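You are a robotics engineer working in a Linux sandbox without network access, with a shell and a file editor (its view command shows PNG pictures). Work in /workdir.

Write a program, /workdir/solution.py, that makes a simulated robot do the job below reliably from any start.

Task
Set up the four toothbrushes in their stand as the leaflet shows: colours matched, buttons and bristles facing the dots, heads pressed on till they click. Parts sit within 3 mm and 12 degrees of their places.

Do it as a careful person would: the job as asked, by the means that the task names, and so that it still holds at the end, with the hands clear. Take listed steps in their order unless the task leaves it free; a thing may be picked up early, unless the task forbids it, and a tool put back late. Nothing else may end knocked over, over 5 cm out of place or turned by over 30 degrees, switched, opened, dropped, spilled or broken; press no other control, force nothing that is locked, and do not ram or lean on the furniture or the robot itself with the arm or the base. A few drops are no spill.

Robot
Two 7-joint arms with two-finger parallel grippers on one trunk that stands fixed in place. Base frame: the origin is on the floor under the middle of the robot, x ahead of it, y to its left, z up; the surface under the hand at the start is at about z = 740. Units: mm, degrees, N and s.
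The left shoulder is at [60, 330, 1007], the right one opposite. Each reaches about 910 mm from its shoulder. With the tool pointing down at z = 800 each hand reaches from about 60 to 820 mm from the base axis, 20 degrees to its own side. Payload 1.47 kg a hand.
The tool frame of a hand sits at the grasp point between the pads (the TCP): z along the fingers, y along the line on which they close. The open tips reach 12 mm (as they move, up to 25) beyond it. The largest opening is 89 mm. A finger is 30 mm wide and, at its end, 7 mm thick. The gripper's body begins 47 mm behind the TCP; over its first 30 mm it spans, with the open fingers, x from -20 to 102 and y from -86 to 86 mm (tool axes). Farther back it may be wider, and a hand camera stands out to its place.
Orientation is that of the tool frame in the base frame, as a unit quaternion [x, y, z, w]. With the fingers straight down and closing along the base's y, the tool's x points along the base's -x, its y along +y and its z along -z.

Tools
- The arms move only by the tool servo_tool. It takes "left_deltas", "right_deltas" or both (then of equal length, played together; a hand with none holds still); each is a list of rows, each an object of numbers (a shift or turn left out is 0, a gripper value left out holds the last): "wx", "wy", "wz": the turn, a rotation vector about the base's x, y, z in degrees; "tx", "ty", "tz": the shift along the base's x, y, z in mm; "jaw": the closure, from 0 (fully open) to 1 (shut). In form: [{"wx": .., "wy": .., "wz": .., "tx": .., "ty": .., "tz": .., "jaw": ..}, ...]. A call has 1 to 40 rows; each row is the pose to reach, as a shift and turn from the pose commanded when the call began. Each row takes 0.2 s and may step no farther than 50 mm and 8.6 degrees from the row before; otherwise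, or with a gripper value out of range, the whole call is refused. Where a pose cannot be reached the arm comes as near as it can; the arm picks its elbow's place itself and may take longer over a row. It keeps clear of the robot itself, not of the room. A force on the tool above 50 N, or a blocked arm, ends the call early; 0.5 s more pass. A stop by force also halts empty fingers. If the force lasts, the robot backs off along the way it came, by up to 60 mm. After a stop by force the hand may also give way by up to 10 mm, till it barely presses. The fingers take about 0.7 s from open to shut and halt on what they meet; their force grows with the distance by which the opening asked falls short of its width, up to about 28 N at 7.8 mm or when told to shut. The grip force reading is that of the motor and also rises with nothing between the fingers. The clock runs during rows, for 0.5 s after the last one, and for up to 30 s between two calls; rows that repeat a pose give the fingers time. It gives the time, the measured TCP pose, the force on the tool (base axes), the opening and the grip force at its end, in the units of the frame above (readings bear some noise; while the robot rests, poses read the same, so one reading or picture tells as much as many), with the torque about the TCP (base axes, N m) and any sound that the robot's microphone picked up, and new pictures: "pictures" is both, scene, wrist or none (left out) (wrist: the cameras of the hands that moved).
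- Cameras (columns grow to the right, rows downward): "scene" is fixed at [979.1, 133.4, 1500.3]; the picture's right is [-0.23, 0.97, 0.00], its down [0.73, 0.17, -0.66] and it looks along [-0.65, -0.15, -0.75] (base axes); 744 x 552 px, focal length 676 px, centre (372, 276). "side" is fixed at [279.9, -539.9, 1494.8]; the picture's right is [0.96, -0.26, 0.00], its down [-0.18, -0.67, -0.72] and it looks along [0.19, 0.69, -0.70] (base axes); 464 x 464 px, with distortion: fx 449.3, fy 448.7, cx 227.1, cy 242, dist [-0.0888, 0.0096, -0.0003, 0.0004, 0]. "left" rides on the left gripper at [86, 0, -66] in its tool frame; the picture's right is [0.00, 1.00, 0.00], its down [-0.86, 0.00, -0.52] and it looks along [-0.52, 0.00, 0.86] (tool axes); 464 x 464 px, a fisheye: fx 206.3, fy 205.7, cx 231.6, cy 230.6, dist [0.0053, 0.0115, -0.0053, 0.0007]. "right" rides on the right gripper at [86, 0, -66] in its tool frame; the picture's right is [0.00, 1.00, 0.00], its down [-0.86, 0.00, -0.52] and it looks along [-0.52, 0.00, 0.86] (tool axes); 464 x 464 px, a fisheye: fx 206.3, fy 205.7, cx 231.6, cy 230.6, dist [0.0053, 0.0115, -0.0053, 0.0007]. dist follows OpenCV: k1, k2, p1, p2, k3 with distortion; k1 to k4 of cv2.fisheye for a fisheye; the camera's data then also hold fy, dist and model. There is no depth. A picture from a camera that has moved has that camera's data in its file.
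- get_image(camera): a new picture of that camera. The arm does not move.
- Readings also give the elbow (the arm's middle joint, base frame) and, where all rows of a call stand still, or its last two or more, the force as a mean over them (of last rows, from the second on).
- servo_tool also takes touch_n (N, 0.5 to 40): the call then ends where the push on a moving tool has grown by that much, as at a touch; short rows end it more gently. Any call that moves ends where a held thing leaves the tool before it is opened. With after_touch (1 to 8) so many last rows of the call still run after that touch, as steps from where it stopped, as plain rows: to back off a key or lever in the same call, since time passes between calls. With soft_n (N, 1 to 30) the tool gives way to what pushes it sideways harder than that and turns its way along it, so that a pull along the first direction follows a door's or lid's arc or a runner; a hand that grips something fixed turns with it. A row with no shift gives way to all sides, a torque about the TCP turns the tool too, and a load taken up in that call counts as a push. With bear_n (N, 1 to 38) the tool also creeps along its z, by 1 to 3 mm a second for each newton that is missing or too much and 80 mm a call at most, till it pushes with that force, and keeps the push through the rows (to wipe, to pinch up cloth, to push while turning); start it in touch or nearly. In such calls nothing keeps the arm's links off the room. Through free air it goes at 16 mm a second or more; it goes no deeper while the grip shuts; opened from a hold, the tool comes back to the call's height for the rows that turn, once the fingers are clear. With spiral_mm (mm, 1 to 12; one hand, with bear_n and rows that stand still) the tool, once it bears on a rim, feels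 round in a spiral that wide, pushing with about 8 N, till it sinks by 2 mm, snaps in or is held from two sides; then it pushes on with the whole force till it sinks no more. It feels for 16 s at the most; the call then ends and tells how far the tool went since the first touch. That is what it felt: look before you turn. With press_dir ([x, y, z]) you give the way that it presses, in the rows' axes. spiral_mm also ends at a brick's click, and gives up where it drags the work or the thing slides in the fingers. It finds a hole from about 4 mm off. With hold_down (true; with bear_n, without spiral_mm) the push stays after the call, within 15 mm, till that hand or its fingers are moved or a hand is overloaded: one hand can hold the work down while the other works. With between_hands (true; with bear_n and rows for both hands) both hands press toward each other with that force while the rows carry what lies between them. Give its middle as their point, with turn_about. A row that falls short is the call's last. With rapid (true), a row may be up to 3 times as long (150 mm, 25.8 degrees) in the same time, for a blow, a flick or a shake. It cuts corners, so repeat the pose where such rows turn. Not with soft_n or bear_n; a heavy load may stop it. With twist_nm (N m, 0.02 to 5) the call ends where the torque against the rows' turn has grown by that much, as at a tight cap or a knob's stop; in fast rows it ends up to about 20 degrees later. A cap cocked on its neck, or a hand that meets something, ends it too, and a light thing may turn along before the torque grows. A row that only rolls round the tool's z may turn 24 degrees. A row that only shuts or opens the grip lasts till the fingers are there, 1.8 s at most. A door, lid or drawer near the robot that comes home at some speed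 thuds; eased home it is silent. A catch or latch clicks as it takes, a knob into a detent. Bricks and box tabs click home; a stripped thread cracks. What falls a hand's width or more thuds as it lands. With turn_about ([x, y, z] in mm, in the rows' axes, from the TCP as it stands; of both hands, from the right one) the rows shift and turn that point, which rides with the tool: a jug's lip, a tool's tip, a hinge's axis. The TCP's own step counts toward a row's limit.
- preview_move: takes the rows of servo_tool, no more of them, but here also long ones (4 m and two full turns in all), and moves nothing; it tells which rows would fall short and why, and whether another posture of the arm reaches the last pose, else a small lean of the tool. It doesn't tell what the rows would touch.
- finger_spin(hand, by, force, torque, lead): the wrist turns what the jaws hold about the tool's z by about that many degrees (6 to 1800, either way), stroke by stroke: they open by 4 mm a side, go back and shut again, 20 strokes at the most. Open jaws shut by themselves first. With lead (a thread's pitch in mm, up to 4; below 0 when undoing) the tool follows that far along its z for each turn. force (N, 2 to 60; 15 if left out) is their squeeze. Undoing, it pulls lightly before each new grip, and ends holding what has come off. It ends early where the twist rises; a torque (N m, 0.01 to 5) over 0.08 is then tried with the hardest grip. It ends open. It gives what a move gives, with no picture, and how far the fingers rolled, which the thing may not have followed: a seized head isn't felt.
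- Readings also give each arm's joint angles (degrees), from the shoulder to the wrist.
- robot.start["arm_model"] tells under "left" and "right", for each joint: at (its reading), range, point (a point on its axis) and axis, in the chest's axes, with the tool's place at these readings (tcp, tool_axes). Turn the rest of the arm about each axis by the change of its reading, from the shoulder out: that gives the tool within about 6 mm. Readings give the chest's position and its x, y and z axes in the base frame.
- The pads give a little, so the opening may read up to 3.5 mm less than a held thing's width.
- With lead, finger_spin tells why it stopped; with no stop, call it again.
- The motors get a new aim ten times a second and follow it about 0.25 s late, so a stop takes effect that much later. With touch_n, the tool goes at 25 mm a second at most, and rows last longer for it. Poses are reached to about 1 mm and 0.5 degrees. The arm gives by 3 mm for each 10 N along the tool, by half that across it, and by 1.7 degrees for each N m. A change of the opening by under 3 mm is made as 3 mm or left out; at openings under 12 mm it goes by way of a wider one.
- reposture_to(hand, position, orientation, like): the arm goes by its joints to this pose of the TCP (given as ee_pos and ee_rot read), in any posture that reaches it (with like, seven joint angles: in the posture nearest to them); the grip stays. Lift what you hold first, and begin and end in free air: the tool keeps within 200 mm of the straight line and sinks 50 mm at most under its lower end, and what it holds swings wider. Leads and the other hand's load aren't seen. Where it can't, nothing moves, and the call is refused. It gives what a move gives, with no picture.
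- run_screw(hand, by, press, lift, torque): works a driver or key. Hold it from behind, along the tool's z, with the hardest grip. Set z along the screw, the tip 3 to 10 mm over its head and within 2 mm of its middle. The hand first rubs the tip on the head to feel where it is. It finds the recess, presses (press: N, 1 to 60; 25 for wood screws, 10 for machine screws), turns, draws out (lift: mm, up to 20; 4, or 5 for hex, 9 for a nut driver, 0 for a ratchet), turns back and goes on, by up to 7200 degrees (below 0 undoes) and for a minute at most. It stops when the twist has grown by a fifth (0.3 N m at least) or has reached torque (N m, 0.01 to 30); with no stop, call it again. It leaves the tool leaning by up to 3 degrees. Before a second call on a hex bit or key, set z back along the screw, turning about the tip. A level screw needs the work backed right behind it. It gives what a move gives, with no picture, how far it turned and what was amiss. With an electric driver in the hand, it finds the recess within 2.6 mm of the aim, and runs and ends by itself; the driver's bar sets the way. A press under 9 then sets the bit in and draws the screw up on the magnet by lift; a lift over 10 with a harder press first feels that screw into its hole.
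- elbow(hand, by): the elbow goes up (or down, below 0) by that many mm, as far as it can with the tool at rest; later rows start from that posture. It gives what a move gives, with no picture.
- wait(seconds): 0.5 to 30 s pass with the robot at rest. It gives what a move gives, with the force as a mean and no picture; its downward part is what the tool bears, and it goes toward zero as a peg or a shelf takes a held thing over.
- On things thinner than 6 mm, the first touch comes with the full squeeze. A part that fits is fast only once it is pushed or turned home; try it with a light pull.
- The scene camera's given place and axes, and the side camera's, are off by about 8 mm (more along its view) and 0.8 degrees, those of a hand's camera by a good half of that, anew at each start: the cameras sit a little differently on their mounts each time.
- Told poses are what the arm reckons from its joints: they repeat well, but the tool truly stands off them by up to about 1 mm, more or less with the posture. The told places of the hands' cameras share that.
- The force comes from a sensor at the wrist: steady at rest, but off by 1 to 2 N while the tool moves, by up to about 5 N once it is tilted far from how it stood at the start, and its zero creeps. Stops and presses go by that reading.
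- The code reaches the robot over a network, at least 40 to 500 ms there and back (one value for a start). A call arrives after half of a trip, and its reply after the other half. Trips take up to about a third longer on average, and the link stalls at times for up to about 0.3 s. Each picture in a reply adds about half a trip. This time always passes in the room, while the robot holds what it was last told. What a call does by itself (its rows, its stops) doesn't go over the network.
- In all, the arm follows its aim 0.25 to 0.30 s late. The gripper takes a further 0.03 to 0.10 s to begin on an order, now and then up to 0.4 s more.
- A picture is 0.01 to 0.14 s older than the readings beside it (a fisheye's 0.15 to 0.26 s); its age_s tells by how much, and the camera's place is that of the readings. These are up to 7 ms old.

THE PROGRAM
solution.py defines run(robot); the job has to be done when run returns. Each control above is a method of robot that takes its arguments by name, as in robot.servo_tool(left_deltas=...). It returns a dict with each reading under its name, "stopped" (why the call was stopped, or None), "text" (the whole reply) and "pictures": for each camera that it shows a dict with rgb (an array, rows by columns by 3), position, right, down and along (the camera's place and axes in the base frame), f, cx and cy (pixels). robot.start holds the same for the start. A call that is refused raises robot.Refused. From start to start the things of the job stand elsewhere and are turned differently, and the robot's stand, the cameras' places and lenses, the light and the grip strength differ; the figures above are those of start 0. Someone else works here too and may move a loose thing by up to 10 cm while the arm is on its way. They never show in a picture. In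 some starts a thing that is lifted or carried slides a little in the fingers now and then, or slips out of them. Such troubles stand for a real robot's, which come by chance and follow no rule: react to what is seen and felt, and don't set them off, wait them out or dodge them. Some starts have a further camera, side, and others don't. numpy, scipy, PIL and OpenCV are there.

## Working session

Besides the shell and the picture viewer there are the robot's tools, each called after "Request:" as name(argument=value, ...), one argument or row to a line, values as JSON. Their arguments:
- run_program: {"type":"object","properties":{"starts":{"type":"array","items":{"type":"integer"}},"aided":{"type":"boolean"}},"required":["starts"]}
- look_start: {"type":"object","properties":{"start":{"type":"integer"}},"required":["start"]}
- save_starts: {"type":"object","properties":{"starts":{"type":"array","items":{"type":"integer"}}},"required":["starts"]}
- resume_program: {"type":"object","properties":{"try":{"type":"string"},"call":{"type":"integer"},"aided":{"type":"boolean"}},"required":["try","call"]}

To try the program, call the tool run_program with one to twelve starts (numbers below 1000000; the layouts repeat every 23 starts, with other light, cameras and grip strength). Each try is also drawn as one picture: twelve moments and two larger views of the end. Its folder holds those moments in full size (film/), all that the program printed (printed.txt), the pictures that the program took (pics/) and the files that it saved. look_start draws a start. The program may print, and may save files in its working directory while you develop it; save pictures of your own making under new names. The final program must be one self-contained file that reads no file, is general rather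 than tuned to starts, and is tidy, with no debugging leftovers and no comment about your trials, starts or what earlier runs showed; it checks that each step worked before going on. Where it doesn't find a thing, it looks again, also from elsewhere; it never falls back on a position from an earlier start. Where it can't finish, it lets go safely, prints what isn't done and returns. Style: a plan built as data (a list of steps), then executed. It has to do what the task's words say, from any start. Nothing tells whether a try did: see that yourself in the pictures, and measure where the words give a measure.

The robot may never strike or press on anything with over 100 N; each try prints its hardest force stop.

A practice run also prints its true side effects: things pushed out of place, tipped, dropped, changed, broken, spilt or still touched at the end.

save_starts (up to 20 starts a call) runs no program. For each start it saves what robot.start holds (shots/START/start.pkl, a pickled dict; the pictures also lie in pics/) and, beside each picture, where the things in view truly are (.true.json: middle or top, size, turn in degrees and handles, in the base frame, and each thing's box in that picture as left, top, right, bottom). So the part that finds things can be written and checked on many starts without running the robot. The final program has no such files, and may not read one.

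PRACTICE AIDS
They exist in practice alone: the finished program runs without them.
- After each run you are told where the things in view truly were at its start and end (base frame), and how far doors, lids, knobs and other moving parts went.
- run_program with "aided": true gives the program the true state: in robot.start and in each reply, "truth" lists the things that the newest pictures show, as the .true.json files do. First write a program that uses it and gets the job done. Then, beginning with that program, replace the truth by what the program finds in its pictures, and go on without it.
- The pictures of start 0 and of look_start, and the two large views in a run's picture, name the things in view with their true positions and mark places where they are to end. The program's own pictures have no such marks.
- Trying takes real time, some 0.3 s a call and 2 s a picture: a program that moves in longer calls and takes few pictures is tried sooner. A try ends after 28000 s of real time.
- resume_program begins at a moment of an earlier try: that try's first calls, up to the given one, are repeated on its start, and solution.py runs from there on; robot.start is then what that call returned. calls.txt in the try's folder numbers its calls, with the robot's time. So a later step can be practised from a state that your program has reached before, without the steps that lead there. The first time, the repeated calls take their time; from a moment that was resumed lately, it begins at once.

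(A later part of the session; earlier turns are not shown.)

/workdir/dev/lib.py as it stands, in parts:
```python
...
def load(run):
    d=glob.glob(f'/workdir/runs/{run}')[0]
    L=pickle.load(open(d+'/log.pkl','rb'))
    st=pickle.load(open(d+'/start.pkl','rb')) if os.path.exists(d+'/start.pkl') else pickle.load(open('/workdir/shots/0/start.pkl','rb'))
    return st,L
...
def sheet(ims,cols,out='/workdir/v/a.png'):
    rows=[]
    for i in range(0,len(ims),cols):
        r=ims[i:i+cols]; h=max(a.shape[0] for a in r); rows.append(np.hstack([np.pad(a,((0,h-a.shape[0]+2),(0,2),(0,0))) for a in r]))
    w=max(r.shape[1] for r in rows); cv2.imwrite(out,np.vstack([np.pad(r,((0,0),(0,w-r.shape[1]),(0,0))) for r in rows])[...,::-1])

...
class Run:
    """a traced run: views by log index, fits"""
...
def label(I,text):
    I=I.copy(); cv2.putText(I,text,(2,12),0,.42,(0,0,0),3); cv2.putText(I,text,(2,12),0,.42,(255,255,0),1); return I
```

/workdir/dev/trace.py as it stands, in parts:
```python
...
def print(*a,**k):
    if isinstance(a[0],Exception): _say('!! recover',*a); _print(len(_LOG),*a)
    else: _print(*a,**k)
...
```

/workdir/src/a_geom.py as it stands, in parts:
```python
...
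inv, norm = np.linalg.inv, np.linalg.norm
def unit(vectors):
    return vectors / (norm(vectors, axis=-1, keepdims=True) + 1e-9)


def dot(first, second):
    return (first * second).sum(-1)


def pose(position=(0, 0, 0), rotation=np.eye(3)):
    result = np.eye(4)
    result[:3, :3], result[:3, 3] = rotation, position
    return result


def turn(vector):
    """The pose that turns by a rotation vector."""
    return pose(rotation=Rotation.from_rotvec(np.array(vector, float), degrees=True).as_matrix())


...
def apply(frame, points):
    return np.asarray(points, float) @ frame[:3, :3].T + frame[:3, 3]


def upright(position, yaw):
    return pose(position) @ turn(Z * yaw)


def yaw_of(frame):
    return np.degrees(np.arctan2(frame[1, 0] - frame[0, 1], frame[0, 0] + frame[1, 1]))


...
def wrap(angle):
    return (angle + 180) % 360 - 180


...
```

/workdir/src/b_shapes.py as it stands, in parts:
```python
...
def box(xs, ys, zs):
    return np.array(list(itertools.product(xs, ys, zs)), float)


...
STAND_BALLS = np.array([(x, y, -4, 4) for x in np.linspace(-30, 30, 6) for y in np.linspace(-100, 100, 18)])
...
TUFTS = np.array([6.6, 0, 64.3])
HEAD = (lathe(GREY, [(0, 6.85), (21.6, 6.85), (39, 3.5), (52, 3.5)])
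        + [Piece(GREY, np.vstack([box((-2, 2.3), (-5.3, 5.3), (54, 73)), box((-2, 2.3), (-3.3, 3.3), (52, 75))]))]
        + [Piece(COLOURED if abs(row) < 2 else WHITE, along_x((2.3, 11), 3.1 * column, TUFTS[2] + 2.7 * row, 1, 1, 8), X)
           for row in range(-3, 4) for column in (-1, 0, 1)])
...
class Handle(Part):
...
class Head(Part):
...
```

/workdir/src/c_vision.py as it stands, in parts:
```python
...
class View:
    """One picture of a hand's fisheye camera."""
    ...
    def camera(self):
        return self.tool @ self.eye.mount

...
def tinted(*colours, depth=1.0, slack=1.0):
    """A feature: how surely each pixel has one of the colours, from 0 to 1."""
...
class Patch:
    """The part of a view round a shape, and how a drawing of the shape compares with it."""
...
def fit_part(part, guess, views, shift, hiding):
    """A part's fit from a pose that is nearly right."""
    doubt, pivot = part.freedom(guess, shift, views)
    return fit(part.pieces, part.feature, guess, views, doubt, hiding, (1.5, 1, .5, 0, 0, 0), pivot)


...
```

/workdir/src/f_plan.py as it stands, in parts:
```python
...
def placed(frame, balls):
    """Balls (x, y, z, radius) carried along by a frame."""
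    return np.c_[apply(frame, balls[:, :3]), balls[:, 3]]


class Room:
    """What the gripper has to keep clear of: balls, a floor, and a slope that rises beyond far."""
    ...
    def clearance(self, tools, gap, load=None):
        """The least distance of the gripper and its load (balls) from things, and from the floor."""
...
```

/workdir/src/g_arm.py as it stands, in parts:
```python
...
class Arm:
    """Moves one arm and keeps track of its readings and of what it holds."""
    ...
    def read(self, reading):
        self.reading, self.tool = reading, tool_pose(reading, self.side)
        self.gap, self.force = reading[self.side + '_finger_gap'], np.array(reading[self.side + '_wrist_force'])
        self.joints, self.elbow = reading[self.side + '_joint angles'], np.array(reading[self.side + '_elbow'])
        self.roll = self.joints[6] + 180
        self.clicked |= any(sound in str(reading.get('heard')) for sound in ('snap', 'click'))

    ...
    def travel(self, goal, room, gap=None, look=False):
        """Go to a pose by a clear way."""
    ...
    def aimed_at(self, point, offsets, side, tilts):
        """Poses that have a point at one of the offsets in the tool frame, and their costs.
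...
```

```bash
cd /workdir && ls exp dev && cat dev/bx.py dev/trace.py dev/build.py && tail -3 runs/016_start45/calls.txt
```

```text
dev:
base.py
build.py
bx.py
c1.py
c2.py
cal0.pkl
cals.pkl
cals2.pkl
cals3.pkl
cam0.py
e1.py
e2.py
e3.py
e4.py
e5.py
e6.py
e7.py
ed.py
g1.py
g10.py
g11.py
g12.py
g13.py
g14.py
g15.py
g16.py
g2.py
g3.py
g4.py
g5.py
g6.py
g7.py
g8.py
g9.py
h1.py
h2.py
h3.py
h4.py
h5.py
h6.py
h7.py
h8.py
hist.py
hy.py
layouts.py
lib.py
lm.py
mont.py
moves.py
o.sh
pic.py
press.py
sv.py
t1.py
t2.py
t3.py
t4.py
t5.py
t6.py
trace.py
v1.py
yaws.py

exp:
elb.py
top.py
twist.py
import glob,sys
t='\n\n'.join(open(f).read() for f in sorted(glob.glob('/workdir/src/[a-i]_*.py'))+sys.argv[1:])
open('/workdir/solution.py','w').write(t)
import pickle as _pk, time as _time, traceback as _tb
_LOG=[]; _OUT=open('out.txt','w'); _S={}
def _say(*a): print(*a,file=_OUT,flush=True)
def _r(a,n=1): return '['+' '.join('%.*f'%(n,x) for x in np.ravel(a))+']'
def _truth(frame):
    T=_S.get('truth') or []
    if not T: return ''
    def mid(t): return np.array(t['centre'])
    best=min(T,key=lambda t:norm(mid(t)-apply(frame,Z*dict(handle=66,head=37).get(_S.get('word'),0))) if _S.get('word','') in t['name'] else 1e9)
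    return ' true %s %s yaw%.0f tilt%s z%s'%(best['name'][:14],_r(best['centre'][:2],0),wrap(best['yaw']-90),best['tilt'],_r(best['foot_top_z'],0))
_read=Arm.read
def _read2(self,o):
    _read(self,o)
    if not hasattr(self,'aim'): return
    import inspect
    who=[f.function for f in inspect.stack(0)[2:7] if f.function not in('follow','move','shift','_w','carry_out','attempt','<listcomp>')][:2]
    if o.get('truth'): _S['truth']=o['truth']
    _LOG.append(('/'.join(who),o))
    _say('%d %s t%.0f %s %s F%s g%.1f/%.0f %s %s'%(len(_LOG),self.side[0],o['t'],'/'.join(who),_r(as_stance(self.tool)),_r(self.force),self.gap,o[self.side+'_gripper_force'],(o['stopped'] or '')[17:75],o.get('heard') or ''),
         'held '+_r(self.held[:3,3]) if self.load else '')
Arm.read=_read2
_fit=fit; _FITS=[]
def fit(pieces,feature,guess,views,doubt,hiding=lambda view:(),stages=(2,2,1,.5,0,0,0,0),pivot=pose()):
    f=_fit(pieces,feature,guess,views,doubt,hiding,stages,pivot)
    import inspect
    who=[f.function for f in inspect.stack(0)[1:5] if f.function not in('fit_part','fit_body','<listcomp>')][0]; who='identify' if who=='round_tufts' else who
    if 'sightings' not in who:
        name=[k for k,v in globals().items() if v is pieces and k.isupper()]; name=name[0] if name else 'body'
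        _S['word']='stand' if 'STAND' in name else 'handle' if 'HANDLE' in name else 'ring' if 'RING' in name else 'head'
        idx=[[i for i,(_,o) in enumerate(_LOG) if v.eye.side in o.get('pictures',{}) and o['pictures'][v.eye.side] is v.picture][0] for v in views]
        if name!='body':
            _FITS.append(dict(who=who,name=name,guess=guess,views=idx,side=[v.eye.side for v in views],doubt=doubt,hiding=[[np.float32(b[cv2.convexHull(v.project(b).astype(np.float32),returnPoints=False).ravel()]) for b in hiding(v)] for v in views],stages=stages,pivot=pivot,fit=tuple(f),call=len(_LOG),colour=_S.get('colour')))
            d=inv(guess@pivot)@f.pose@pivot
            _say('      %s %s %s yaw%.0f lean%.1f d%s%s m%.2f s%.2f'%(who,name,_r(f.pose[:3,3]),yaw_of(f.pose),lean_of(f.pose),_r(d[:3,3]),_r(rotvec(d)),f.match,f.sharp)+(_truth(f.pose) if who!='identify' else ''))
    return f
def _wrap(cls,name,before=None,after=None):
    old=getattr(cls,name)
    def _w(self,*a,**k):
        if before: before(self,*a,**k)
        r=old(self,*a,**k)
        if after: after(self,r,*a,**k)
        return r
    setattr(cls,name,_w)
def _col(self,part,*a,**k): _S['colour']=part.colour
for _n in('find','measure'): _wrap(Scene,_n,_col)
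_wrap(Scene,'measure_front',None,lambda s,r,*a:_say('      front',r))
_wrap(Scene,'measure_handle',lambda s,slot,v:_S.update(colour=s.colours[slot]))
_wrap(Job,'measure_grip',lambda s,v:_S.update(colour=s.arm.load.colour))
_wrap(Job,'take',lambda s,p,slot:_say('== take',p,'slot',slot))
_TAPS=[]
def _fi(s,p,seat): _say('   seat',_r(seat[:3,3]),'cost %.1f'%s.grasp.cost,'tilt %.0f'%(180-lean_of(s.grasp.tool)),'spin',SPINS[s.grasp.spin]); _TAPS.append([type(p).__name__[:2],0,len(_LOG),seat,s.arm.grip,s.arm.side])
_wrap(Job,'feel_in',_fi)
def _hi(s,r,goal,h):
    if _TAPS and len(h)>1 and s.load: _TAPS[-1][1]+=1
_wrap(Arm,'home_in',None,_hi)
_print=print
def print(*a,**k):
    if isinstance(a[0],Exception): _say('!! recover',*a); _print(len(_LOG),*a)
    else: _print(*a,**k)
for _n in('doubt_slot','put_aside','search','find_stand'): _wrap(Job,_n,(lambda n:lambda s,*a:(_say('!!',n,*a),_print(len(_LOG),n,*a[:1])))(_n))
_wrap(Job,'face',lambda s,st:_say('== face',st.slot))
def _cw(arm,*a,_old=choose_way):
    r=_old(arm,*a)
    if r[0]>5: _say('!! tight way %.0f'%r[0])
    return r
choose_way=_cw
_init=Job.__init__
def _init2(self,robot): _init(self,robot); _S['job']=self
Job.__init__=_init2
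_run=run
def run(robot):
    _pk.dump(robot.start,open('start.pkl','wb'))
    try: _run(robot)
    finally:
        job=_S['job']
        _pk.dump(_LOG,open('log.pkl','wb'))
        _pk.dump(dict(fits=_FITS,taps=_TAPS,eyes={a.side:(a.eye.mount,a.eye.gain) for a in job.arms}),open('fits.pkl','wb'))
        print('taps',' '.join('%s%d'%tuple(t[:2]) for t in _TAPS))
        print(_verdict())
def _verdict():
    T=_S.get('truth') or []; T={(t['name'],tuple(t['centre'])):t for t in T}.values()
    st=[t for t in T if 'stand' in t['name']]
    if not st: return ''
    return 'yaws '+' '.join('%s%d'%(t['name'][:1],wrap(t['yaw']-st[0]['yaw'])) for t in T if t['foot_top_z'][1]>890 and 'ring' not in t['name'] and 'leaf' not in t['name'])
import glob,sys
# usage: build.py [extra dev file ...]  -> solution.py
text='\n\n'.join(open(f).read().strip('\n')+'\n' for f in sorted(glob.glob('/workdir/src/[a-z]_*.py'))+sys.argv[1:])
open('/workdir/solution.py','w').write(text)
300 699.4 s servo_tool
301 700.5 s servo_tool
302 704.0 s servo_tool
```

```bash
cd /workdir && cat src/a_geom.py src/f_plan.py
```

```text
"""Set up four toothbrushes in their stand: handles first, then marker rings, then brush heads.

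Lengths are in mm, angles in degrees, forces in N. A pose is a 4 x 4 matrix in the base frame.
A part's own frame has its origin in the middle of its foot, z along its axis and x out of its
front (button, bristles). The stand's frame lies in the middle of its top, x toward the dots.
"""
import contextlib
import functools
import itertools
from collections import namedtuple

import cv2
import numpy as np
from scipy.optimize import least_squares
from scipy.spatial.transform import Rotation


class Mishap(Exception):
    """Something has gone otherwise than planned; the step may be tried again."""


class Blocked(Mishap):
    """An arm has not got to where it was sent."""


class Slip(Mishap):
    """A part has left the fingers, or they have caught it again somewhere else."""


# ------------------------------------------------------------------------------------ geometry

X, Y, Z = np.eye(3)
inv, norm = np.linalg.inv, np.linalg.norm


def unit(vectors):
    return vectors / (norm(vectors, axis=-1, keepdims=True) + 1e-9)


def dot(first, second):
    return (first * second).sum(-1)


def pose(position=(0, 0, 0), rotation=np.eye(3)):
    result = np.eye(4)
    result[:3, :3], result[:3, 3] = rotation, position
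    return result


def turn(vector):
    """The pose that turns by a rotation vector."""
    return pose(rotation=Rotation.from_rotvec(np.array(vector, float), degrees=True).as_matrix())


def rotvec(rotation):
    return Rotation.from_matrix(rotation[..., :3, :3].copy()).as_rotvec(degrees=True)


def apply(frame, points):
    return np.asarray(points, float) @ frame[:3, :3].T + frame[:3, 3]


def upright(position, yaw):
    return pose(position) @ turn(Z * yaw)


def yaw_of(frame):
    return np.degrees(np.arctan2(frame[1, 0] - frame[0, 1], frame[0, 0] + frame[1, 1]))


def lean_of(frame):
    return np.degrees(np.arccos(np.clip(frame[2, 2], -1, 1)))


def stands(frame):
    return lean_of(frame) < 45


def wrap(angle):
    return (angle + 180) % 360 - 180


def ramp(value, low, high):
    return np.clip((value - low) / (high - low), 0, 1)


def differ(first, second, shift, angle):
    """Whether two poses lie farther apart than a shift or a turn."""
    return norm(first[:3, 3] - second[:3, 3]) > shift or norm(rotvec(inv(first) @ second)) > angle
# ---------------------------------------------------------------------------- reach and free room

UPPER_ARM, FOREARM, FOREARM_BEND, WRIST_BACK, WRIST_ASIDE = 297.7, 351.2, 12.75, 247, 76
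BOARD = 752                                 # the rough height of the work board
TIP = 25                                    # how far nearly shut fingers reach beyond the TCP


def posture(tools, shoulder):
    """The arm's stretch and its wrist's bend, twist and roll at tool poses, with the elbow up."""
    x, y, z, tcp = np.moveaxis(tools[..., :3, :], -1, 0)
    flange = forearm = tcp - WRIST_BACK * z - shoulder
    for _ in range(4):
        aside = unit(dot(forearm, z)[..., None] * z - forearm)
        wrist = flange + WRIST_ASIDE * aside
        stretch, along, left = norm(wrist, axis=-1), unit(wrist), unit(np.cross(Z, wrist))
        cosine = (FOREARM ** 2 + stretch ** 2 - UPPER_ARM ** 2) / (2 * FOREARM * stretch)
        drop = (np.arccos(np.clip(cosine, -1, 1)) + np.radians(FOREARM_BEND))[..., None]
        forearm = along * np.cos(drop) - np.cross(along, left) * np.sin(drop)
    bend, twist = np.degrees(np.arccos(np.clip([dot(forearm, z), dot(unit(np.cross(forearm, z)), left)], -1, 1)))
    roll = np.degrees(np.arctan2(dot(aside, y) * np.sign(shoulder[1]), dot(aside, x))) % 360
    return stretch, bend, twist, roll


def strain(tools, arm, rolling=True):
    """How near tool poses come to the arm's limits: 0 at ease, 1 at a limit."""
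    stretch, bend, twist, roll = posture(tools, arm.shoulder)
    return np.max([0 * roll, (stretch - 570) / 60, (340 - stretch) / 60, (50 - bend) / 25, (bend - 125) / 25,
                   (twist - 50) / 40, rolling * (abs(roll - 165) - 125) / 30], 0)


def placed(frame, balls):
    """Balls (x, y, z, radius) carried along by a frame."""
    return np.c_[apply(frame, balls[:, :3]), balls[:, 3]]


class Room:
    """What the gripper has to keep clear of: balls, a floor, and a slope that rises beyond far."""

    def __init__(self, balls, floor, far):
        self.balls, self.floor, self.far = balls, floor, far

    def hides(self, eye, point):
        """Whether anything stands between a camera and a point on the face of a part."""
        line = np.linspace(eye, point + 25 * unit(eye - point), 20)
        return (norm(line[:, None] - self.balls[:, :3], axis=-1) < self.balls[:, 3] + 5).any()

    def clearance(self, tools, gap, load=None):
        """The least distance of the gripper and its load (balls) from things, and from the floor."""
        boxes = gripper_boxes(gap)
        tcps = tools[:, :3, 3]
        balls = self.balls[norm(self.balls[:, None, :2] - tcps[:, :2], axis=-1).min(1) < 220]
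        balls = np.vstack([balls, (0, 0, 0, 0)])
        local = ((balls[:, :3] - tcps[:, None]) @ tools[:, :3, :3]).astype(np.float32)
        apart = [norm(local - np.clip(local, low, high), axis=-1) for low, high in boxes.astype(np.float32)]
        own = np.c_[np.vstack([box(*zip(*corners)) for corners in boxes]), np.zeros(8 * len(boxes))]
        if load is not None:
            apart += [norm(local - ball[:3], axis=-1) - ball[3] for ball in load]
            own = np.vstack([own, load])
        points = own[:, :3] @ tools[:, :3, :3].transpose(0, 2, 1) + tcps[:, None]
        slope = .8 * (self.far - points[..., 0]) + .6 * (points[..., 2] - BOARD) - own[:, 3]
        things = np.minimum((np.min(apart, 0) - balls[:, 3]).min(1), slope.min(1))
        return things, (points[..., 2] - self.floor - own[:, 3]).min(1)


# ------------------------------------------------------------------------------ choosing grasps

TILTS = np.arange(-56, 57, 8)
# tool: its pose in the part's frame; goal: where the part goes; final: whether that is its seat
Grasp = namedtuple('Grasp', 'cost arm spin hold tool goal final')


@functools.cache
def holds(kind):
    """The ways to hold a part, as tool poses before any spin about its axis, and their costs.

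    The pads stay parallel to the axis. The fingers' end crosses it at an edge height, so far
    off the middle of their width, and the tool may tilt about the line on which they close.
    """
    tools, costs = [], []
    for tilt, (rank, edge), offset in itertools.product(TILTS, enumerate(kind.edges), (0, -6, 6)):
        edge += kind.edge_rise * abs(tilt)
        tools.append(pose(Z * edge) @ turn(Y * tilt) @ turn(X * 180) @ pose((offset, 0, -TIP)))
        costs.append(abs(tilt) / 12 + (tilt / 24) ** 4 + abs(offset) / 6 + .6 * rank)
    return np.array(tools), np.array(costs)


def stances(part, frame, arm, room, gap):
    """The cost of each spin and hold for a hand that comes straight down on a part's pose."""
    shapes, costs = holds(type(part))
    tools = frame @ np.array([turn(Z * spin) for spin in SPINS])[:, None] @ shapes
    effort = np.maximum(strain(tools, arm), strain(pose(Z * part.rise) @ tools, arm))
    possible = (effort < 1) & (abs(tools[..., 2, 1]) < .2) & (tools[..., 2, 2] < -.5)
    cost = np.full(effort.shape, np.inf)
    if possible.any():
        things, floor = room.clearance(tools[possible], gap)
        cost[possible] = np.where((things > 1) & (floor > .5), 16 * ramp(things, 15, 0) ** 3 + ramp(floor, 3, 0), np.inf)
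    return cost + 4 * effort ** 2 + costs


def best_grasp(part, goal, taking, giving, final=True):
    """The cheapest grasp, from each arm's stances at the part and at its goal."""
    apart = abs(wrap(SPINS[:, None] - SPINS))
    pairing = np.where(apart == 0, part.spin_costs, np.inf) if part.keyed else apart / 180
    grasps = []
    for arm in taking:
        cost = taking[arm][:, None] + giving[arm] + pairing[..., None]
        take, give, hold = np.unravel_index(cost.argmin(), cost.shape)
        grasps.append(Grasp(cost.min(), arm, take, hold, turn(Z * SPINS[take]) @ holds(type(part))[0][hold],
                            goal @ turn(Z * (SPINS[give] - SPINS[take])), final))
    return min(grasps, key=lambda grasp: grasp.cost)


def choose_grasp(part, taking, seat, arms, room, rests):
    """The grasp by which a part gets to its seat, given the stances in which it can be taken.

    Where no single grasp serves, it leads to one of the resting places, turned as needed.
    """
    giving = {arm: stances(part, seat, arm, room, part.release) for arm in arms}
    best = best_grasp(part, seat, taking, giving)
    for rest in rests() if best.cost > 60 else ():
        passing = {arm: stances(part, rest, arm, room, part.opening) for arm in arms}
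        for index, spin in enumerate(SPINS if part.keyed else [0]):
            turned = {arm: np.roll(cost, -index, 0) for arm, cost in passing.items()}
            first = best_grasp(part, rest @ turn(Z * spin), taking, turned, final=False)
            cost = first.cost + best_grasp(part, seat, turned, giving).cost + 20
            if cost < best.cost:
                best = first._replace(cost=cost)
    return best


# -------------------------------------------------------------------------------- choosing ways

DOWN = turn(Y * 180)
MARGIN = 20                                 # kept free on the way across


def as_stance(tool):
    """A tool pose as position, swing away from straight down (two numbers) and heading."""
    axis = np.cross(-Z, tool[:3, 2])
    swing = unit(axis) * np.degrees(np.arccos(np.clip(-tool[2, 2], -1, 1)))
    return np.r_[tool[:3, 3], swing[:2], yaw_of(turn(-swing) @ tool @ DOWN)]


def as_tools(stances):
    tools = np.tile(np.eye(4), (len(stances), 1, 1))
    swing = Rotation.from_rotvec(np.c_[stances[:, 3:5], 0 * stances[:, 5]], degrees=True)
    heading = Rotation.from_rotvec(np.outer(stances[:, 5], Z), degrees=True)
    tools[:, :3, :3], tools[:, :3, 3] = (swing * heading).as_matrix() @ DOWN[:3, :3], stances[:, :3]
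    return tools


def through(corners, stride):
    """Tool poses along straight legs between stances, a stride or 8 degrees apart at most."""
    legs = []
    for first, last in zip(corners, corners[1:]):
        change = last - first
        count = np.ceil(max(norm(change[:3]) / stride, (norm(change[3:5]) + abs(change[5])) / 8, 1e-3))
        legs.append(np.linspace(first, last, int(count) + 1)[1:])
    return as_tools(np.vstack(legs))


def choose_way(arm, goal, room, gap, load):
    """Corners of the lowest clear way to a tool pose (up, across, down), after how far it lacks room.

    High up the arm reaches less far, so the tool may have to swing outward on the way.
    """
    first, last = as_stance(arm.aim), as_stance(goal)

    def raised(stance, height, ease):
        outward = unit(np.cross(stance[:3] - arm.shoulder, Z))
        return np.r_[stance[:2], max(height, stance[2]), stance[3:5] + ease * outward[:2], stance[5]]

    def spare(tools):
        things, floor = room.clearance(tools, gap, load)
        return np.minimum(things, floor - 10).min()

    def fault(corners):
        legs = [through(leg, 20) for leg in zip(corners, corners[1:])]
        effort = strain(np.vstack(legs), arm, rolling=False).max()
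        if effort > allowed:
            return 1000 + effort
        return max(0, *(margin - spare(leg) for margin, leg in zip(margins, legs)))

    allowed = max(1.15, strain(np.array([arm.aim, goal]), arm, rolling=False).max() + .05)
    margins = min(MARGIN, spare(arm.aim[None]) - 1), MARGIN, min(MARGIN, spare(goal[None]) - 1)
    unwinding = arm.sign * (posture(goal, arm.shoulder)[3] - arm.roll)
    last[5] = first[5] + unwinding + wrap(last[5] - first[5] - unwinding)
    best = np.inf, None
    for rise, ease in sorted(itertools.product(range(0, 260, 20), (0, 12, 24, 36)), key=lambda way: way[0] + 3 * way[1]):
        height = min(first[2], last[2]) + rise
        corners = [first, raised(first, height, ease), raised(last, height, ease), last]
        best = min(best, (fault(corners), corners), key=lambda item: item[0])
        if best[0] == 0:
            break
    return best
```

```bash
cd /workdir && cat exp/twist.py; for s in 25 40 42 45; do tail -1 runs/016_start$s/calls.txt; done; python3 - <<'EOF'
exec(open('/workdir/dev/lib.py').read())
for s in (25,40,42,45):
    R=Run('016_start%d'%s)
    st=[t for t in R.st['truth'] if 'stand' in t['name']][0]; print(s,st['centre'],st['yaw']-90, R.eyes['left'].mount[:3,3],R.eyes['right'].mount[:3,3])
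EOF
```

```text
def run(robot):
    side='left'
    a=Arm.__new__(Arm); a.robot=robot; a.side=side; a.load=None; a.clicked=False; a.read(robot.start); a.aim=a.tool
    def say(tag):
        o=a.reading
        tr=[t for t in o.get('truth',[]) if norm(np.array(t['centre'][:2])-a.tool[:2,3])<20 and ('head' in t['name'] or 'handle' in t['name'])]
        print(tag,a.force,a.gap,o.get('heard') or '',[(t['name'][:3],t['yaw'],t['tilt'],t['foot_top_z'][0]) for t in tr])
    a.follow([a.aim],look=True); say('start')
    axis=pose((534.5,56.0,0))
    for ang in (-8,-8,-15,15):
        a.move(axis@turn(Z*ang)@inv(axis)@a.aim,look=True); say('tw%d'%ang)
    a.shift(Z*3,look=True); say('up3')
    a.move(axis@turn(Z*-15)@inv(axis)@a.aim,look=True); say('tw-15')
    a.shift(Z*10,look=True); say('up10')
270 602.8 s servo_tool
275 631.0 s servo_tool
290 638.5 s servo_tool
302 704.0 s servo_tool
25 [634.0, -41.0, 770.0] -223.0 [ 83.37   0.19 -65.45] [ 83.98  -0.14 -70.93]
40 [593.0, 30.0, 770.0] -178.0 [ 93.01   3.02 -72.02] [ 91.22   3.21 -75.57]
42 [685.0, -122.0, 770.0] -179.0 [ 91.99  -2.27 -75.62] [ 90.26  -1.1  -63.98]
45 [690.0, -18.0, 770.0] -175.0 [ 84.09   1.19 -61.53] [ 83.46  -2.9  -67.04]
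```

```bash
cd /workdir && cat > dev/mk_views.py <<'EOF'
exec(open('/workdir/dev/lib.py').read())
data={}
for s in (25,40,42,45):
    R=Run('016_start%d'%s); T={}
    for _,o in R.L:
        for t in o.get('truth',[]):
            if 'stand' in t['name']: st=t
    heads=[]
    for f in R.fits:
        if f['name']=='HEAD' and 'click' in R.L[f['call']-1][0]: heads.append(f['fit'][0][:3,3].tolist())
    data[round(R.L[-1][1]['t'])]=dict(s=s,stand=[*st['centre'][:2],st['yaw']-90],heads=heads,told={k:e.told.tolist() for k,e in R.eyes.items()},mount={k:e.mount.tolist() for k,e in R.eyes.items()},
        model={k:R.st['arm_model'][k]['point'][1] for k in R.eyes})
open('/workdir/exp/views.py','w').write('DATA=%r\n'%data+'''
import pickle
def run(robot):
    D=DATA[min(DATA,key=lambda t:abs(t-robot.start['t']))]
    class E: pass
    arms=[]
    for side in('left','right'):
        a=Arm.__new__(Arm); a.robot=robot; a.side=side; a.load=None; a.clicked=False; a.read(robot.start); a.aim=a.tool
        a.eye=E(); a.eye.side=side; a.eye.told=np.array(D['told'][side]); a.eye.mount=np.array(D['mount'][side]); a.eye.gain=np.ones(3,np.float32)
        a.shoulder=np.add(robot.start['chest position'],D['model'][side]); a.sign=np.sign(a.shoulder[1]); a.home=a.tool; arms.append(a)
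    stand=upright([*D['stand'][:2],788],D['stand'][2])
    heads=[upright([*h[:2],874],D['stand'][2]) for h in D['heads']]
    balls=np.vstack([placed(stand,STAND_BALLS)]+[placed(h,Head.balls) for h in heads]+[placed(h@pose(Z*-112),Handle.balls) for h in heads])
    room=Room(balls,752,balls[:,0].max()+60)
    LOG=[]; cur=None
    def best(arm,point,side):
        offsets=box(range(-30,111,20),[0],(0,20,40,60,80))
        tools,cost=arm.aimed_at(point,offsets,40*side,range(-12,37,6))
        cost=cost+norm((tools@arm.eye.mount)[:,:3,3]-point,axis=1)/12
        cam=tools@arm.eye.mount; off=dot(unit(point-cam[:,:3,3]),cam[:,:3,2]); cost[off<np.cos(np.radians(42))]=np.inf
        for chunk in np.array_split(np.argsort(cost),60):
            things,floor=room.clearance(tools[chunk],50)
            for i in chunk[(things>18)&(floor>60)]:
                if np.isfinite(cost[i]): return cost[i],tools[i]
        return np.inf,None
    plan=[]
    for k,h in enumerate(heads):
        for az,el in((0,40),(0,60),(0,80),(-35,55),(35,55)):
            side=apply(turn(Z*(D['stand'][2]+az))@turn(-Y*el),X); point=apply(h,TUFTS)
            o=[(best(a,point,side),a) for a in arms]; (c,tool),arm=min(o,key=lambda x:x[0][0])
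            if tool is not None: plan.append((arm.side,k,az,el,tool,arm))
    for _,k,az,el,tool,arm in sorted(plan,key=lambda p:p[0]):
        if cur is not arm and cur: cur.travel(cur.home,room)
        cur=arm
        try: arm.travel(tool,room,50,look=True)
        except Mishap as e: print(e); continue
        LOG.append((k,az,el,arm.side,arm.reading))
    pickle.dump((D,LOG),open('views.pkl','wb')); print(len(LOG))
''')
EOF
python3 dev/mk_views.py && python3 dev/bx.py exp/views.py && echo ok
```

```text
ok
```

Request:
resume_program(
  try="016_start45",
  call=302,
  aided=true,
)

```text
start 45: the program ran to its end; ended at 793 s after 22 calls; force stops 0; side effects: none; picture: runs/017_start45/film.png
truly, at the start (base frame, mm): toothbrush stand middle [690.0, -18.0, 770.0], turned -85.0 degrees; blue toothbrush handle middle [564.0, 96.0, 818.0], turned -60.0 degrees; blue marker ring middle [739.0, -235.0, 764.0], turned -85.0 degrees; pink toothbrush handle middle [711.0, 194.0, 818.0], turned -115.0 degrees; pink marker ring middle [674.0, -240.0, 764.0], turned -85.0 degrees; green toothbrush handle middle [651.0, 134.0, 818.0], turned -85.0 degrees; green marker ring middle [734.0, -175.0, 764.0], turned -85.0 degrees; yellow toothbrush handle middle [582.0, 183.0, 818.0], turned -35.0 degrees; yellow marker ring middle [669.0, -181.0, 764.0], turned -85.0 degrees; new brush head middle [562.0, -19.0, 789.0], turned -85.0 degrees; new brush head middle [568.0, -85.0, 789.0], turned -50.0 degrees; new brush head middle [574.0, -148.0, 789.0], turned -110.0 degrees; new brush head middle [579.0, -214.0, 789.0], turned -70.0 degrees; grey work board middle [646.0, -32.0, 753.0], turned -85.0 degrees
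truly, at the end (base frame, mm): toothbrush stand middle [690.0, -18.0, 770.0], turned -85.0 degrees; blue toothbrush handle middle [689.0, 60.0, 828.0], turned -84.0 degrees; blue marker ring middle [689.0, 60.0, 870.0], turned -20.0 degrees; pink toothbrush handle middle [694.0, 8.0, 828.0], turned -83.0 degrees; pink marker ring middle [694.0, 8.0, 870.0], turned 16.0 degrees; green toothbrush handle middle [698.0, -44.0, 828.0], turned -87.0 degrees; green marker ring middle [698.0, -44.0, 870.0], turned -147.0 degrees; yellow toothbrush handle middle [703.0, -95.0, 828.0], turned -88.0 degrees; yellow marker ring middle [703.0, -95.0, 870.0], turned 171.0 degrees; new brush head middle [701.0, -95.0, 911.0], turned -84.0 degrees; new brush head middle [692.0, 7.0, 911.0], turned -72.0 degrees; new brush head middle [696.0, -44.0, 911.0], turned -85.0 degrees; new brush head middle [687.0, 60.0, 911.0], turned -90.0 degrees; toothbrush leaflet middle [954.0, -85.0, 873.0], turned -87.0 degrees; grey work board middle [646.0, -32.0, 753.0], turned -85.0 degrees; boat funnel middle [645.0, 585.0, 762.0], turned -90.0 degrees
20
```

Request:
resume_program(
  try="016_start40",
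  call=275,
  aided=true,
)

```text
start 40: the program ran to its end; ended at 691 s after 21 calls; force stops 0; side effects: none; picture: runs/018_start40/film.png
truly, at the start (base frame, mm): toothbrush stand middle [593.0, 30.0, 770.0], turned -88.0 degrees; blue toothbrush handle middle [473.0, 150.0, 818.0], turned -63.0 degrees; blue marker ring middle [631.0, -189.0, 764.0], turned -88.0 degrees; pink toothbrush handle middle [625.0, 241.0, 818.0], turned -118.0 degrees; pink marker ring middle [566.0, -191.0, 764.0], turned -88.0 degrees; green toothbrush handle middle [562.0, 184.0, 818.0], turned -88.0 degrees; green marker ring middle [629.0, -129.0, 764.0], turned -88.0 degrees; yellow toothbrush handle middle [495.0, 236.0, 818.0], turned -38.0 degrees; yellow marker ring middle [564.0, -131.0, 764.0], turned -88.0 degrees; new brush head middle [465.0, 35.0, 789.0], turned -88.0 degrees; new brush head middle [468.0, -31.0, 789.0], turned -53.0 degrees; new brush head middle [471.0, -94.0, 789.0], turned -113.0 degrees; new brush head middle [473.0, -160.0, 789.0], turned -73.0 degrees; grey work board middle [548.0, 18.0, 753.0], turned -88.0 degrees
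truly, at the end (base frame, mm): toothbrush stand middle [593.0, 30.0, 770.0], turned -88.0 degrees; blue toothbrush handle middle [596.0, 108.0, 828.0], turned -88.0 degrees; blue marker ring middle [595.0, 108.0, 870.0], turned 13.0 degrees; pink toothbrush handle middle [598.0, 57.0, 828.0], turned -88.0 degrees; pink marker ring middle [598.0, 56.0, 870.0], turned 62.0 degrees; green toothbrush handle middle [600.0, 4.0, 828.0], turned -86.0 degrees; green marker ring middle [599.0, 4.0, 870.0], turned 89.0 degrees; yellow toothbrush handle middle [602.0, -47.0, 828.0], turned -88.0 degrees; yellow marker ring middle [602.0, -47.0, 870.0], turned 24.0 degrees; new brush head middle [600.0, -48.0, 911.0], turned -84.0 degrees; new brush head middle [598.0, 3.0, 912.0], turned -78.0 degrees; new brush head middle [596.0, 56.0, 911.0], turned -86.0 degrees; new brush head middle [594.0, 108.0, 911.0], turned -88.0 degrees; grey work board middle [548.0, 18.0, 753.0], turned -88.0 degrees; toothbrush leaflet middle [857.0, 22.0, 873.0], turned -94.0 degrees; boat funnel middle [545.0, 635.0, 762.0], turned -90.0 degrees
20
```

Request:
resume_program(
  try="016_start25",
  call=270,
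  aided=true,
)

```text
start 25: the program ran to its end; ended at 678 s after 21 calls; force stops 0; side effects: none; picture: runs/019_start25/film.png
truly, at the start (base frame, mm): toothbrush stand middle [634.0, -41.0, 770.0], turned -133.0 degrees; blue toothbrush handle middle [539.0, 126.0, 818.0], turned -71.0 degrees; blue marker ring middle [645.0, -233.0, 764.0], turned -96.0 degrees; pink toothbrush handle middle [702.0, 193.0, 818.0], turned -126.0 degrees; pink marker ring middle [580.0, -226.0, 764.0], turned -96.0 degrees; green toothbrush handle middle [632.0, 146.0, 818.0], turned -96.0 degrees; green marker ring middle [652.0, -173.0, 764.0], turned -96.0 degrees; yellow toothbrush handle middle [573.0, 208.0, 818.0], turned -46.0 degrees; yellow marker ring middle [587.0, -166.0, 764.0], turned -96.0 degrees; new brush head middle [514.0, 13.0, 789.0], turned -96.0 degrees; new brush head middle [507.0, -53.0, 789.0], turned -61.0 degrees; new brush head middle [500.0, -115.0, 789.0], turned -121.0 degrees; new brush head middle [493.0, -181.0, 789.0], turned -81.0 degrees; grey work board middle [594.0, -16.0, 753.0], turned -96.0 degrees
truly, at the end (base frame, mm): toothbrush stand middle [634.0, -41.0, 770.0], turned -133.0 degrees; blue toothbrush handle middle [692.0, 12.0, 828.0], turned -125.0 degrees; blue marker ring middle [692.0, 12.0, 870.0], turned 14.0 degrees; pink toothbrush handle middle [656.0, -27.0, 828.0], turned -133.0 degrees; pink marker ring middle [656.0, -26.0, 870.0], turned 2.0 degrees; green toothbrush handle middle [621.0, -65.0, 828.0], turned -134.0 degrees; green marker ring middle [621.0, -65.0, 870.0], turned 29.0 degrees; yellow toothbrush handle middle [586.0, -103.0, 828.0], turned -133.0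 degrees; yellow marker ring middle [586.0, -103.0, 870.0], turned -79.0 degrees; new brush head middle [620.0, -63.0, 911.0], turned -132.0 degrees; new brush head middle [655.0, -25.0, 911.0], turned -131.0 degrees; new brush head middle [585.0, -102.0, 911.0], turned -134.0 degrees; new brush head middle [690.0, 13.0, 911.0], turned -130.0 degrees; grey work board middle [594.0, -16.0, 753.0], turned -96.0 degrees; toothbrush leaflet middle [906.0, -24.0, 873.0], turned -100.0 degrees; boat funnel middle [595.0, 535.0, 762.0], turned -90.0 degrees
20
```

Request:
resume_program(
  try="016_start42",
  call=290,
  aided=true,
)

```text
start 42: the program ran to its end; ended at 711 s after 21 calls; force stops 0; side effects: none; picture: runs/020_start42/film.png
truly, at the start (base frame, mm): toothbrush stand middle [685.0, -122.0, 770.0], turned -89.0 degrees; blue toothbrush handle middle [569.0, 2.0, 818.0], turned -64.0 degrees; blue marker ring middle [717.0, -342.0, 764.0], turned -89.0 degrees; pink toothbrush handle middle [723.0, 89.0, 818.0], turned -119.0 degrees; pink marker ring middle [652.0, -342.0, 764.0], turned -89.0 degrees; green toothbrush handle middle [658.0, 33.0, 818.0], turned -89.0 degrees; green marker ring middle [717.0, -282.0, 764.0], turned -89.0 degrees; yellow toothbrush handle middle [593.0, 87.0, 818.0], turned -39.0 degrees; yellow marker ring middle [652.0, -282.0, 764.0], turned -89.0 degrees; new brush head middle [558.0, -113.0, 789.0], turned -89.0 degrees; new brush head middle [559.0, -179.0, 789.0], turned -54.0 degrees; new brush head middle [559.0, -242.0, 789.0], turned -114.0 degrees; new brush head middle [560.0, -309.0, 789.0], turned -74.0 degrees; funnel crown middle [565.0, 611.0, 746.0], turned -90.0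 degrees; funnel crown middle [565.0, 673.0, 746.0], turned -90.0 degrees; grey work board middle [640.0, -132.0, 753.0], turned -89.0 degrees
truly, at the end (base frame, mm): toothbrush stand middle [685.0, -122.0, 770.0], turned -89.0 degrees; blue toothbrush handle middle [691.0, -44.0, 828.0], turned -89.0 degrees; blue marker ring middle [690.0, -44.0, 870.0], turned -2.0 degrees; pink toothbrush handle middle [691.0, -96.0, 828.0], turned -89.0 degrees; pink marker ring middle [691.0, -95.0, 870.0], turned 35.0 degrees; green toothbrush handle middle [692.0, -148.0, 828.0], turned -92.0 degrees; green marker ring middle [692.0, -148.0, 870.0], turned -103.0 degrees; yellow toothbrush handle middle [692.0, -200.0, 828.0], turned -87.0 degrees; yellow marker ring middle [692.0, -200.0, 870.0], turned 54.0 degrees; new brush head middle [690.0, -200.0, 911.0], turned -89.0 degrees; new brush head middle [690.0, -148.0, 911.0], turned -86.0 degrees; new brush head middle [689.0, -96.0, 911.0], turned -89.0 degrees; new brush head middle [688.0, -44.0, 911.0], turned -79.0 degrees; toothbrush leaflet middle [932.0, -127.0, 873.0], turned -84.0 degrees; grey work board middle [640.0, -132.0, 753.0], turned -89.0 degrees
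20
```

```bash
cd /workdir && ls runs/017_start45 runs/018_start40 runs/019_start25 runs/020_start42 | head -40 && cat > dev/t7.py <<'EOF'
exec(open('/workdir/dev/lib.py').read())
def cases():
    for d in sorted(glob.glob('/workdir/runs/0[12]*/views.pkl')):
        D,LOG=pickle.load(open(d,'rb')); R=Run('016_start%d'%D['s'])
        for k,az,el,side,o in LOG:
            v=View(o,R.eyes[side]); h=np.array(D['heads'][k])
            T=[t for _,_,_,_,oo in LOG for t in oo['truth'] if 'head' in t['name']]
            t=min(T,key=lambda t:norm(np.array(t['centre'][:2])-h[:2]))
            yield D['s'],k,az,el,v,upright([*h[:2],874],t['yaw']-90)
if __name__=='__main__':
    rows=[]; ims=[]; H=Head('teal'); H.slot=0
    for s,k,az,el,v,tp in cases():
        es=[]
        for d in(-6,6):
            f=fit_part(H,tp@turn(Z*d),[v],2,lambda v:[]); es.append(wrap(yaw_of(f.pose)-yaw_of(tp)))
        dv=apply(inv(tp),v.camera[:3,3])-TUFTS; u=unit(dv)
        rows.append((az,el,np.degrees(np.arctan2(u[1],u[0])),np.degrees(np.arcsin(u[2])),norm(dv),*es,f.match,f.sharp))
        if k==2:
            p=Patch(v,HEAD,f.pose,tinted('blue'),None,6); I=np.clip(np.sqrt(p.light*300),0,255).astype(np.uint8); q=280/max(I.shape[:2])
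            ims.append(label(cv2.resize(I,None,fx=q,fy=q,interpolation=cv2.INTER_CUBIC),'%d,%d e%.0f'%(az,el,np.mean(es))))
    r=np.array(rows)
    for az,el in sorted(set(map(tuple,r[:,:2]))):
        q=r[(r[:,0]==az)&(r[:,1]==el)]; e=q[:,5:7]
        print(az,el,'got az %.0f el %.0f d %.0f'%tuple(q[:,2:5].mean(0)),'mean %.1f rms %.1f max %.1f'%(e.mean(),np.sqrt((e**2).mean()),abs(e).max()),'pull %.1f'%((e[:,1]-e[:,0]).mean()/2),'match %.2f/%.2f sharp %.2f/%.2f'%(q[:,7].mean(),q[:,7].min(),q[:,8].mean(),q[:,8].min()),np.round(e.mean(1)).astype(int))
    sheet(ims,10)
EOF
python3 dev/t7.py
```

```text
runs/017_start45:
calls.txt
film
film.png
pics
printed.txt
solution.py
views.pkl

runs/018_start40:
calls.txt
film
film.png
pics
printed.txt
solution.py
views.pkl

runs/019_start25:
calls.txt
film
film.png
pics
printed.txt
solution.py
views.pkl

runs/020_start42:
calls.txt
film
film.png
pics
printed.txt
solution.py
views.pkl
-35.0 55.0 got az -27 el 64 d 70 mean -0.1 rms 3.6 max 6.0 pull 2.1 match 0.74/0.42 sharp 0.79/0.72 [ 3  0 -2 -1 -1 -1  0  2  0  0  0  2 -2 -1  2 -2]
0.0 40.0 got az 0 el 48 d 74 mean -0.5 rms 2.0 max 4.3 pull 0.3 match 0.80/0.69 sharp 0.77/0.69 [-2  0 -1  1  0  0  4 -2 -3 -1 -2  0  0 -3 -1  2]
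0.0 60.0 got az -5 el 63 d 70 mean -0.1 rms 1.5 max 6.0 pull 0.5 match 0.75/0.46 sharp 0.84/0.64 [ 3 -1  0  0 -1 -1  0  1  0  0  1  0 -1 -2 -1  0]
0.0 80.0 got az -9 el 82 d 67 mean 0.0 rms 6.0 max 6.0 pull 6.0 match 0.06/-0.00 sharp 0.70/0.55 [0 0 0 0 0 0 0 0 0 0 0 0 0 0 0 0]
35.0 55.0 got az 25 el 64 d 70 mean -0.5 rms 2.5 max 6.0 pull 1.2 match 0.75/0.59 sharp 0.82/0.76 [ 2 -1  1  1 -2 -1  2  1  0 -3 -2 -2 -2 -1  0 -1]
```

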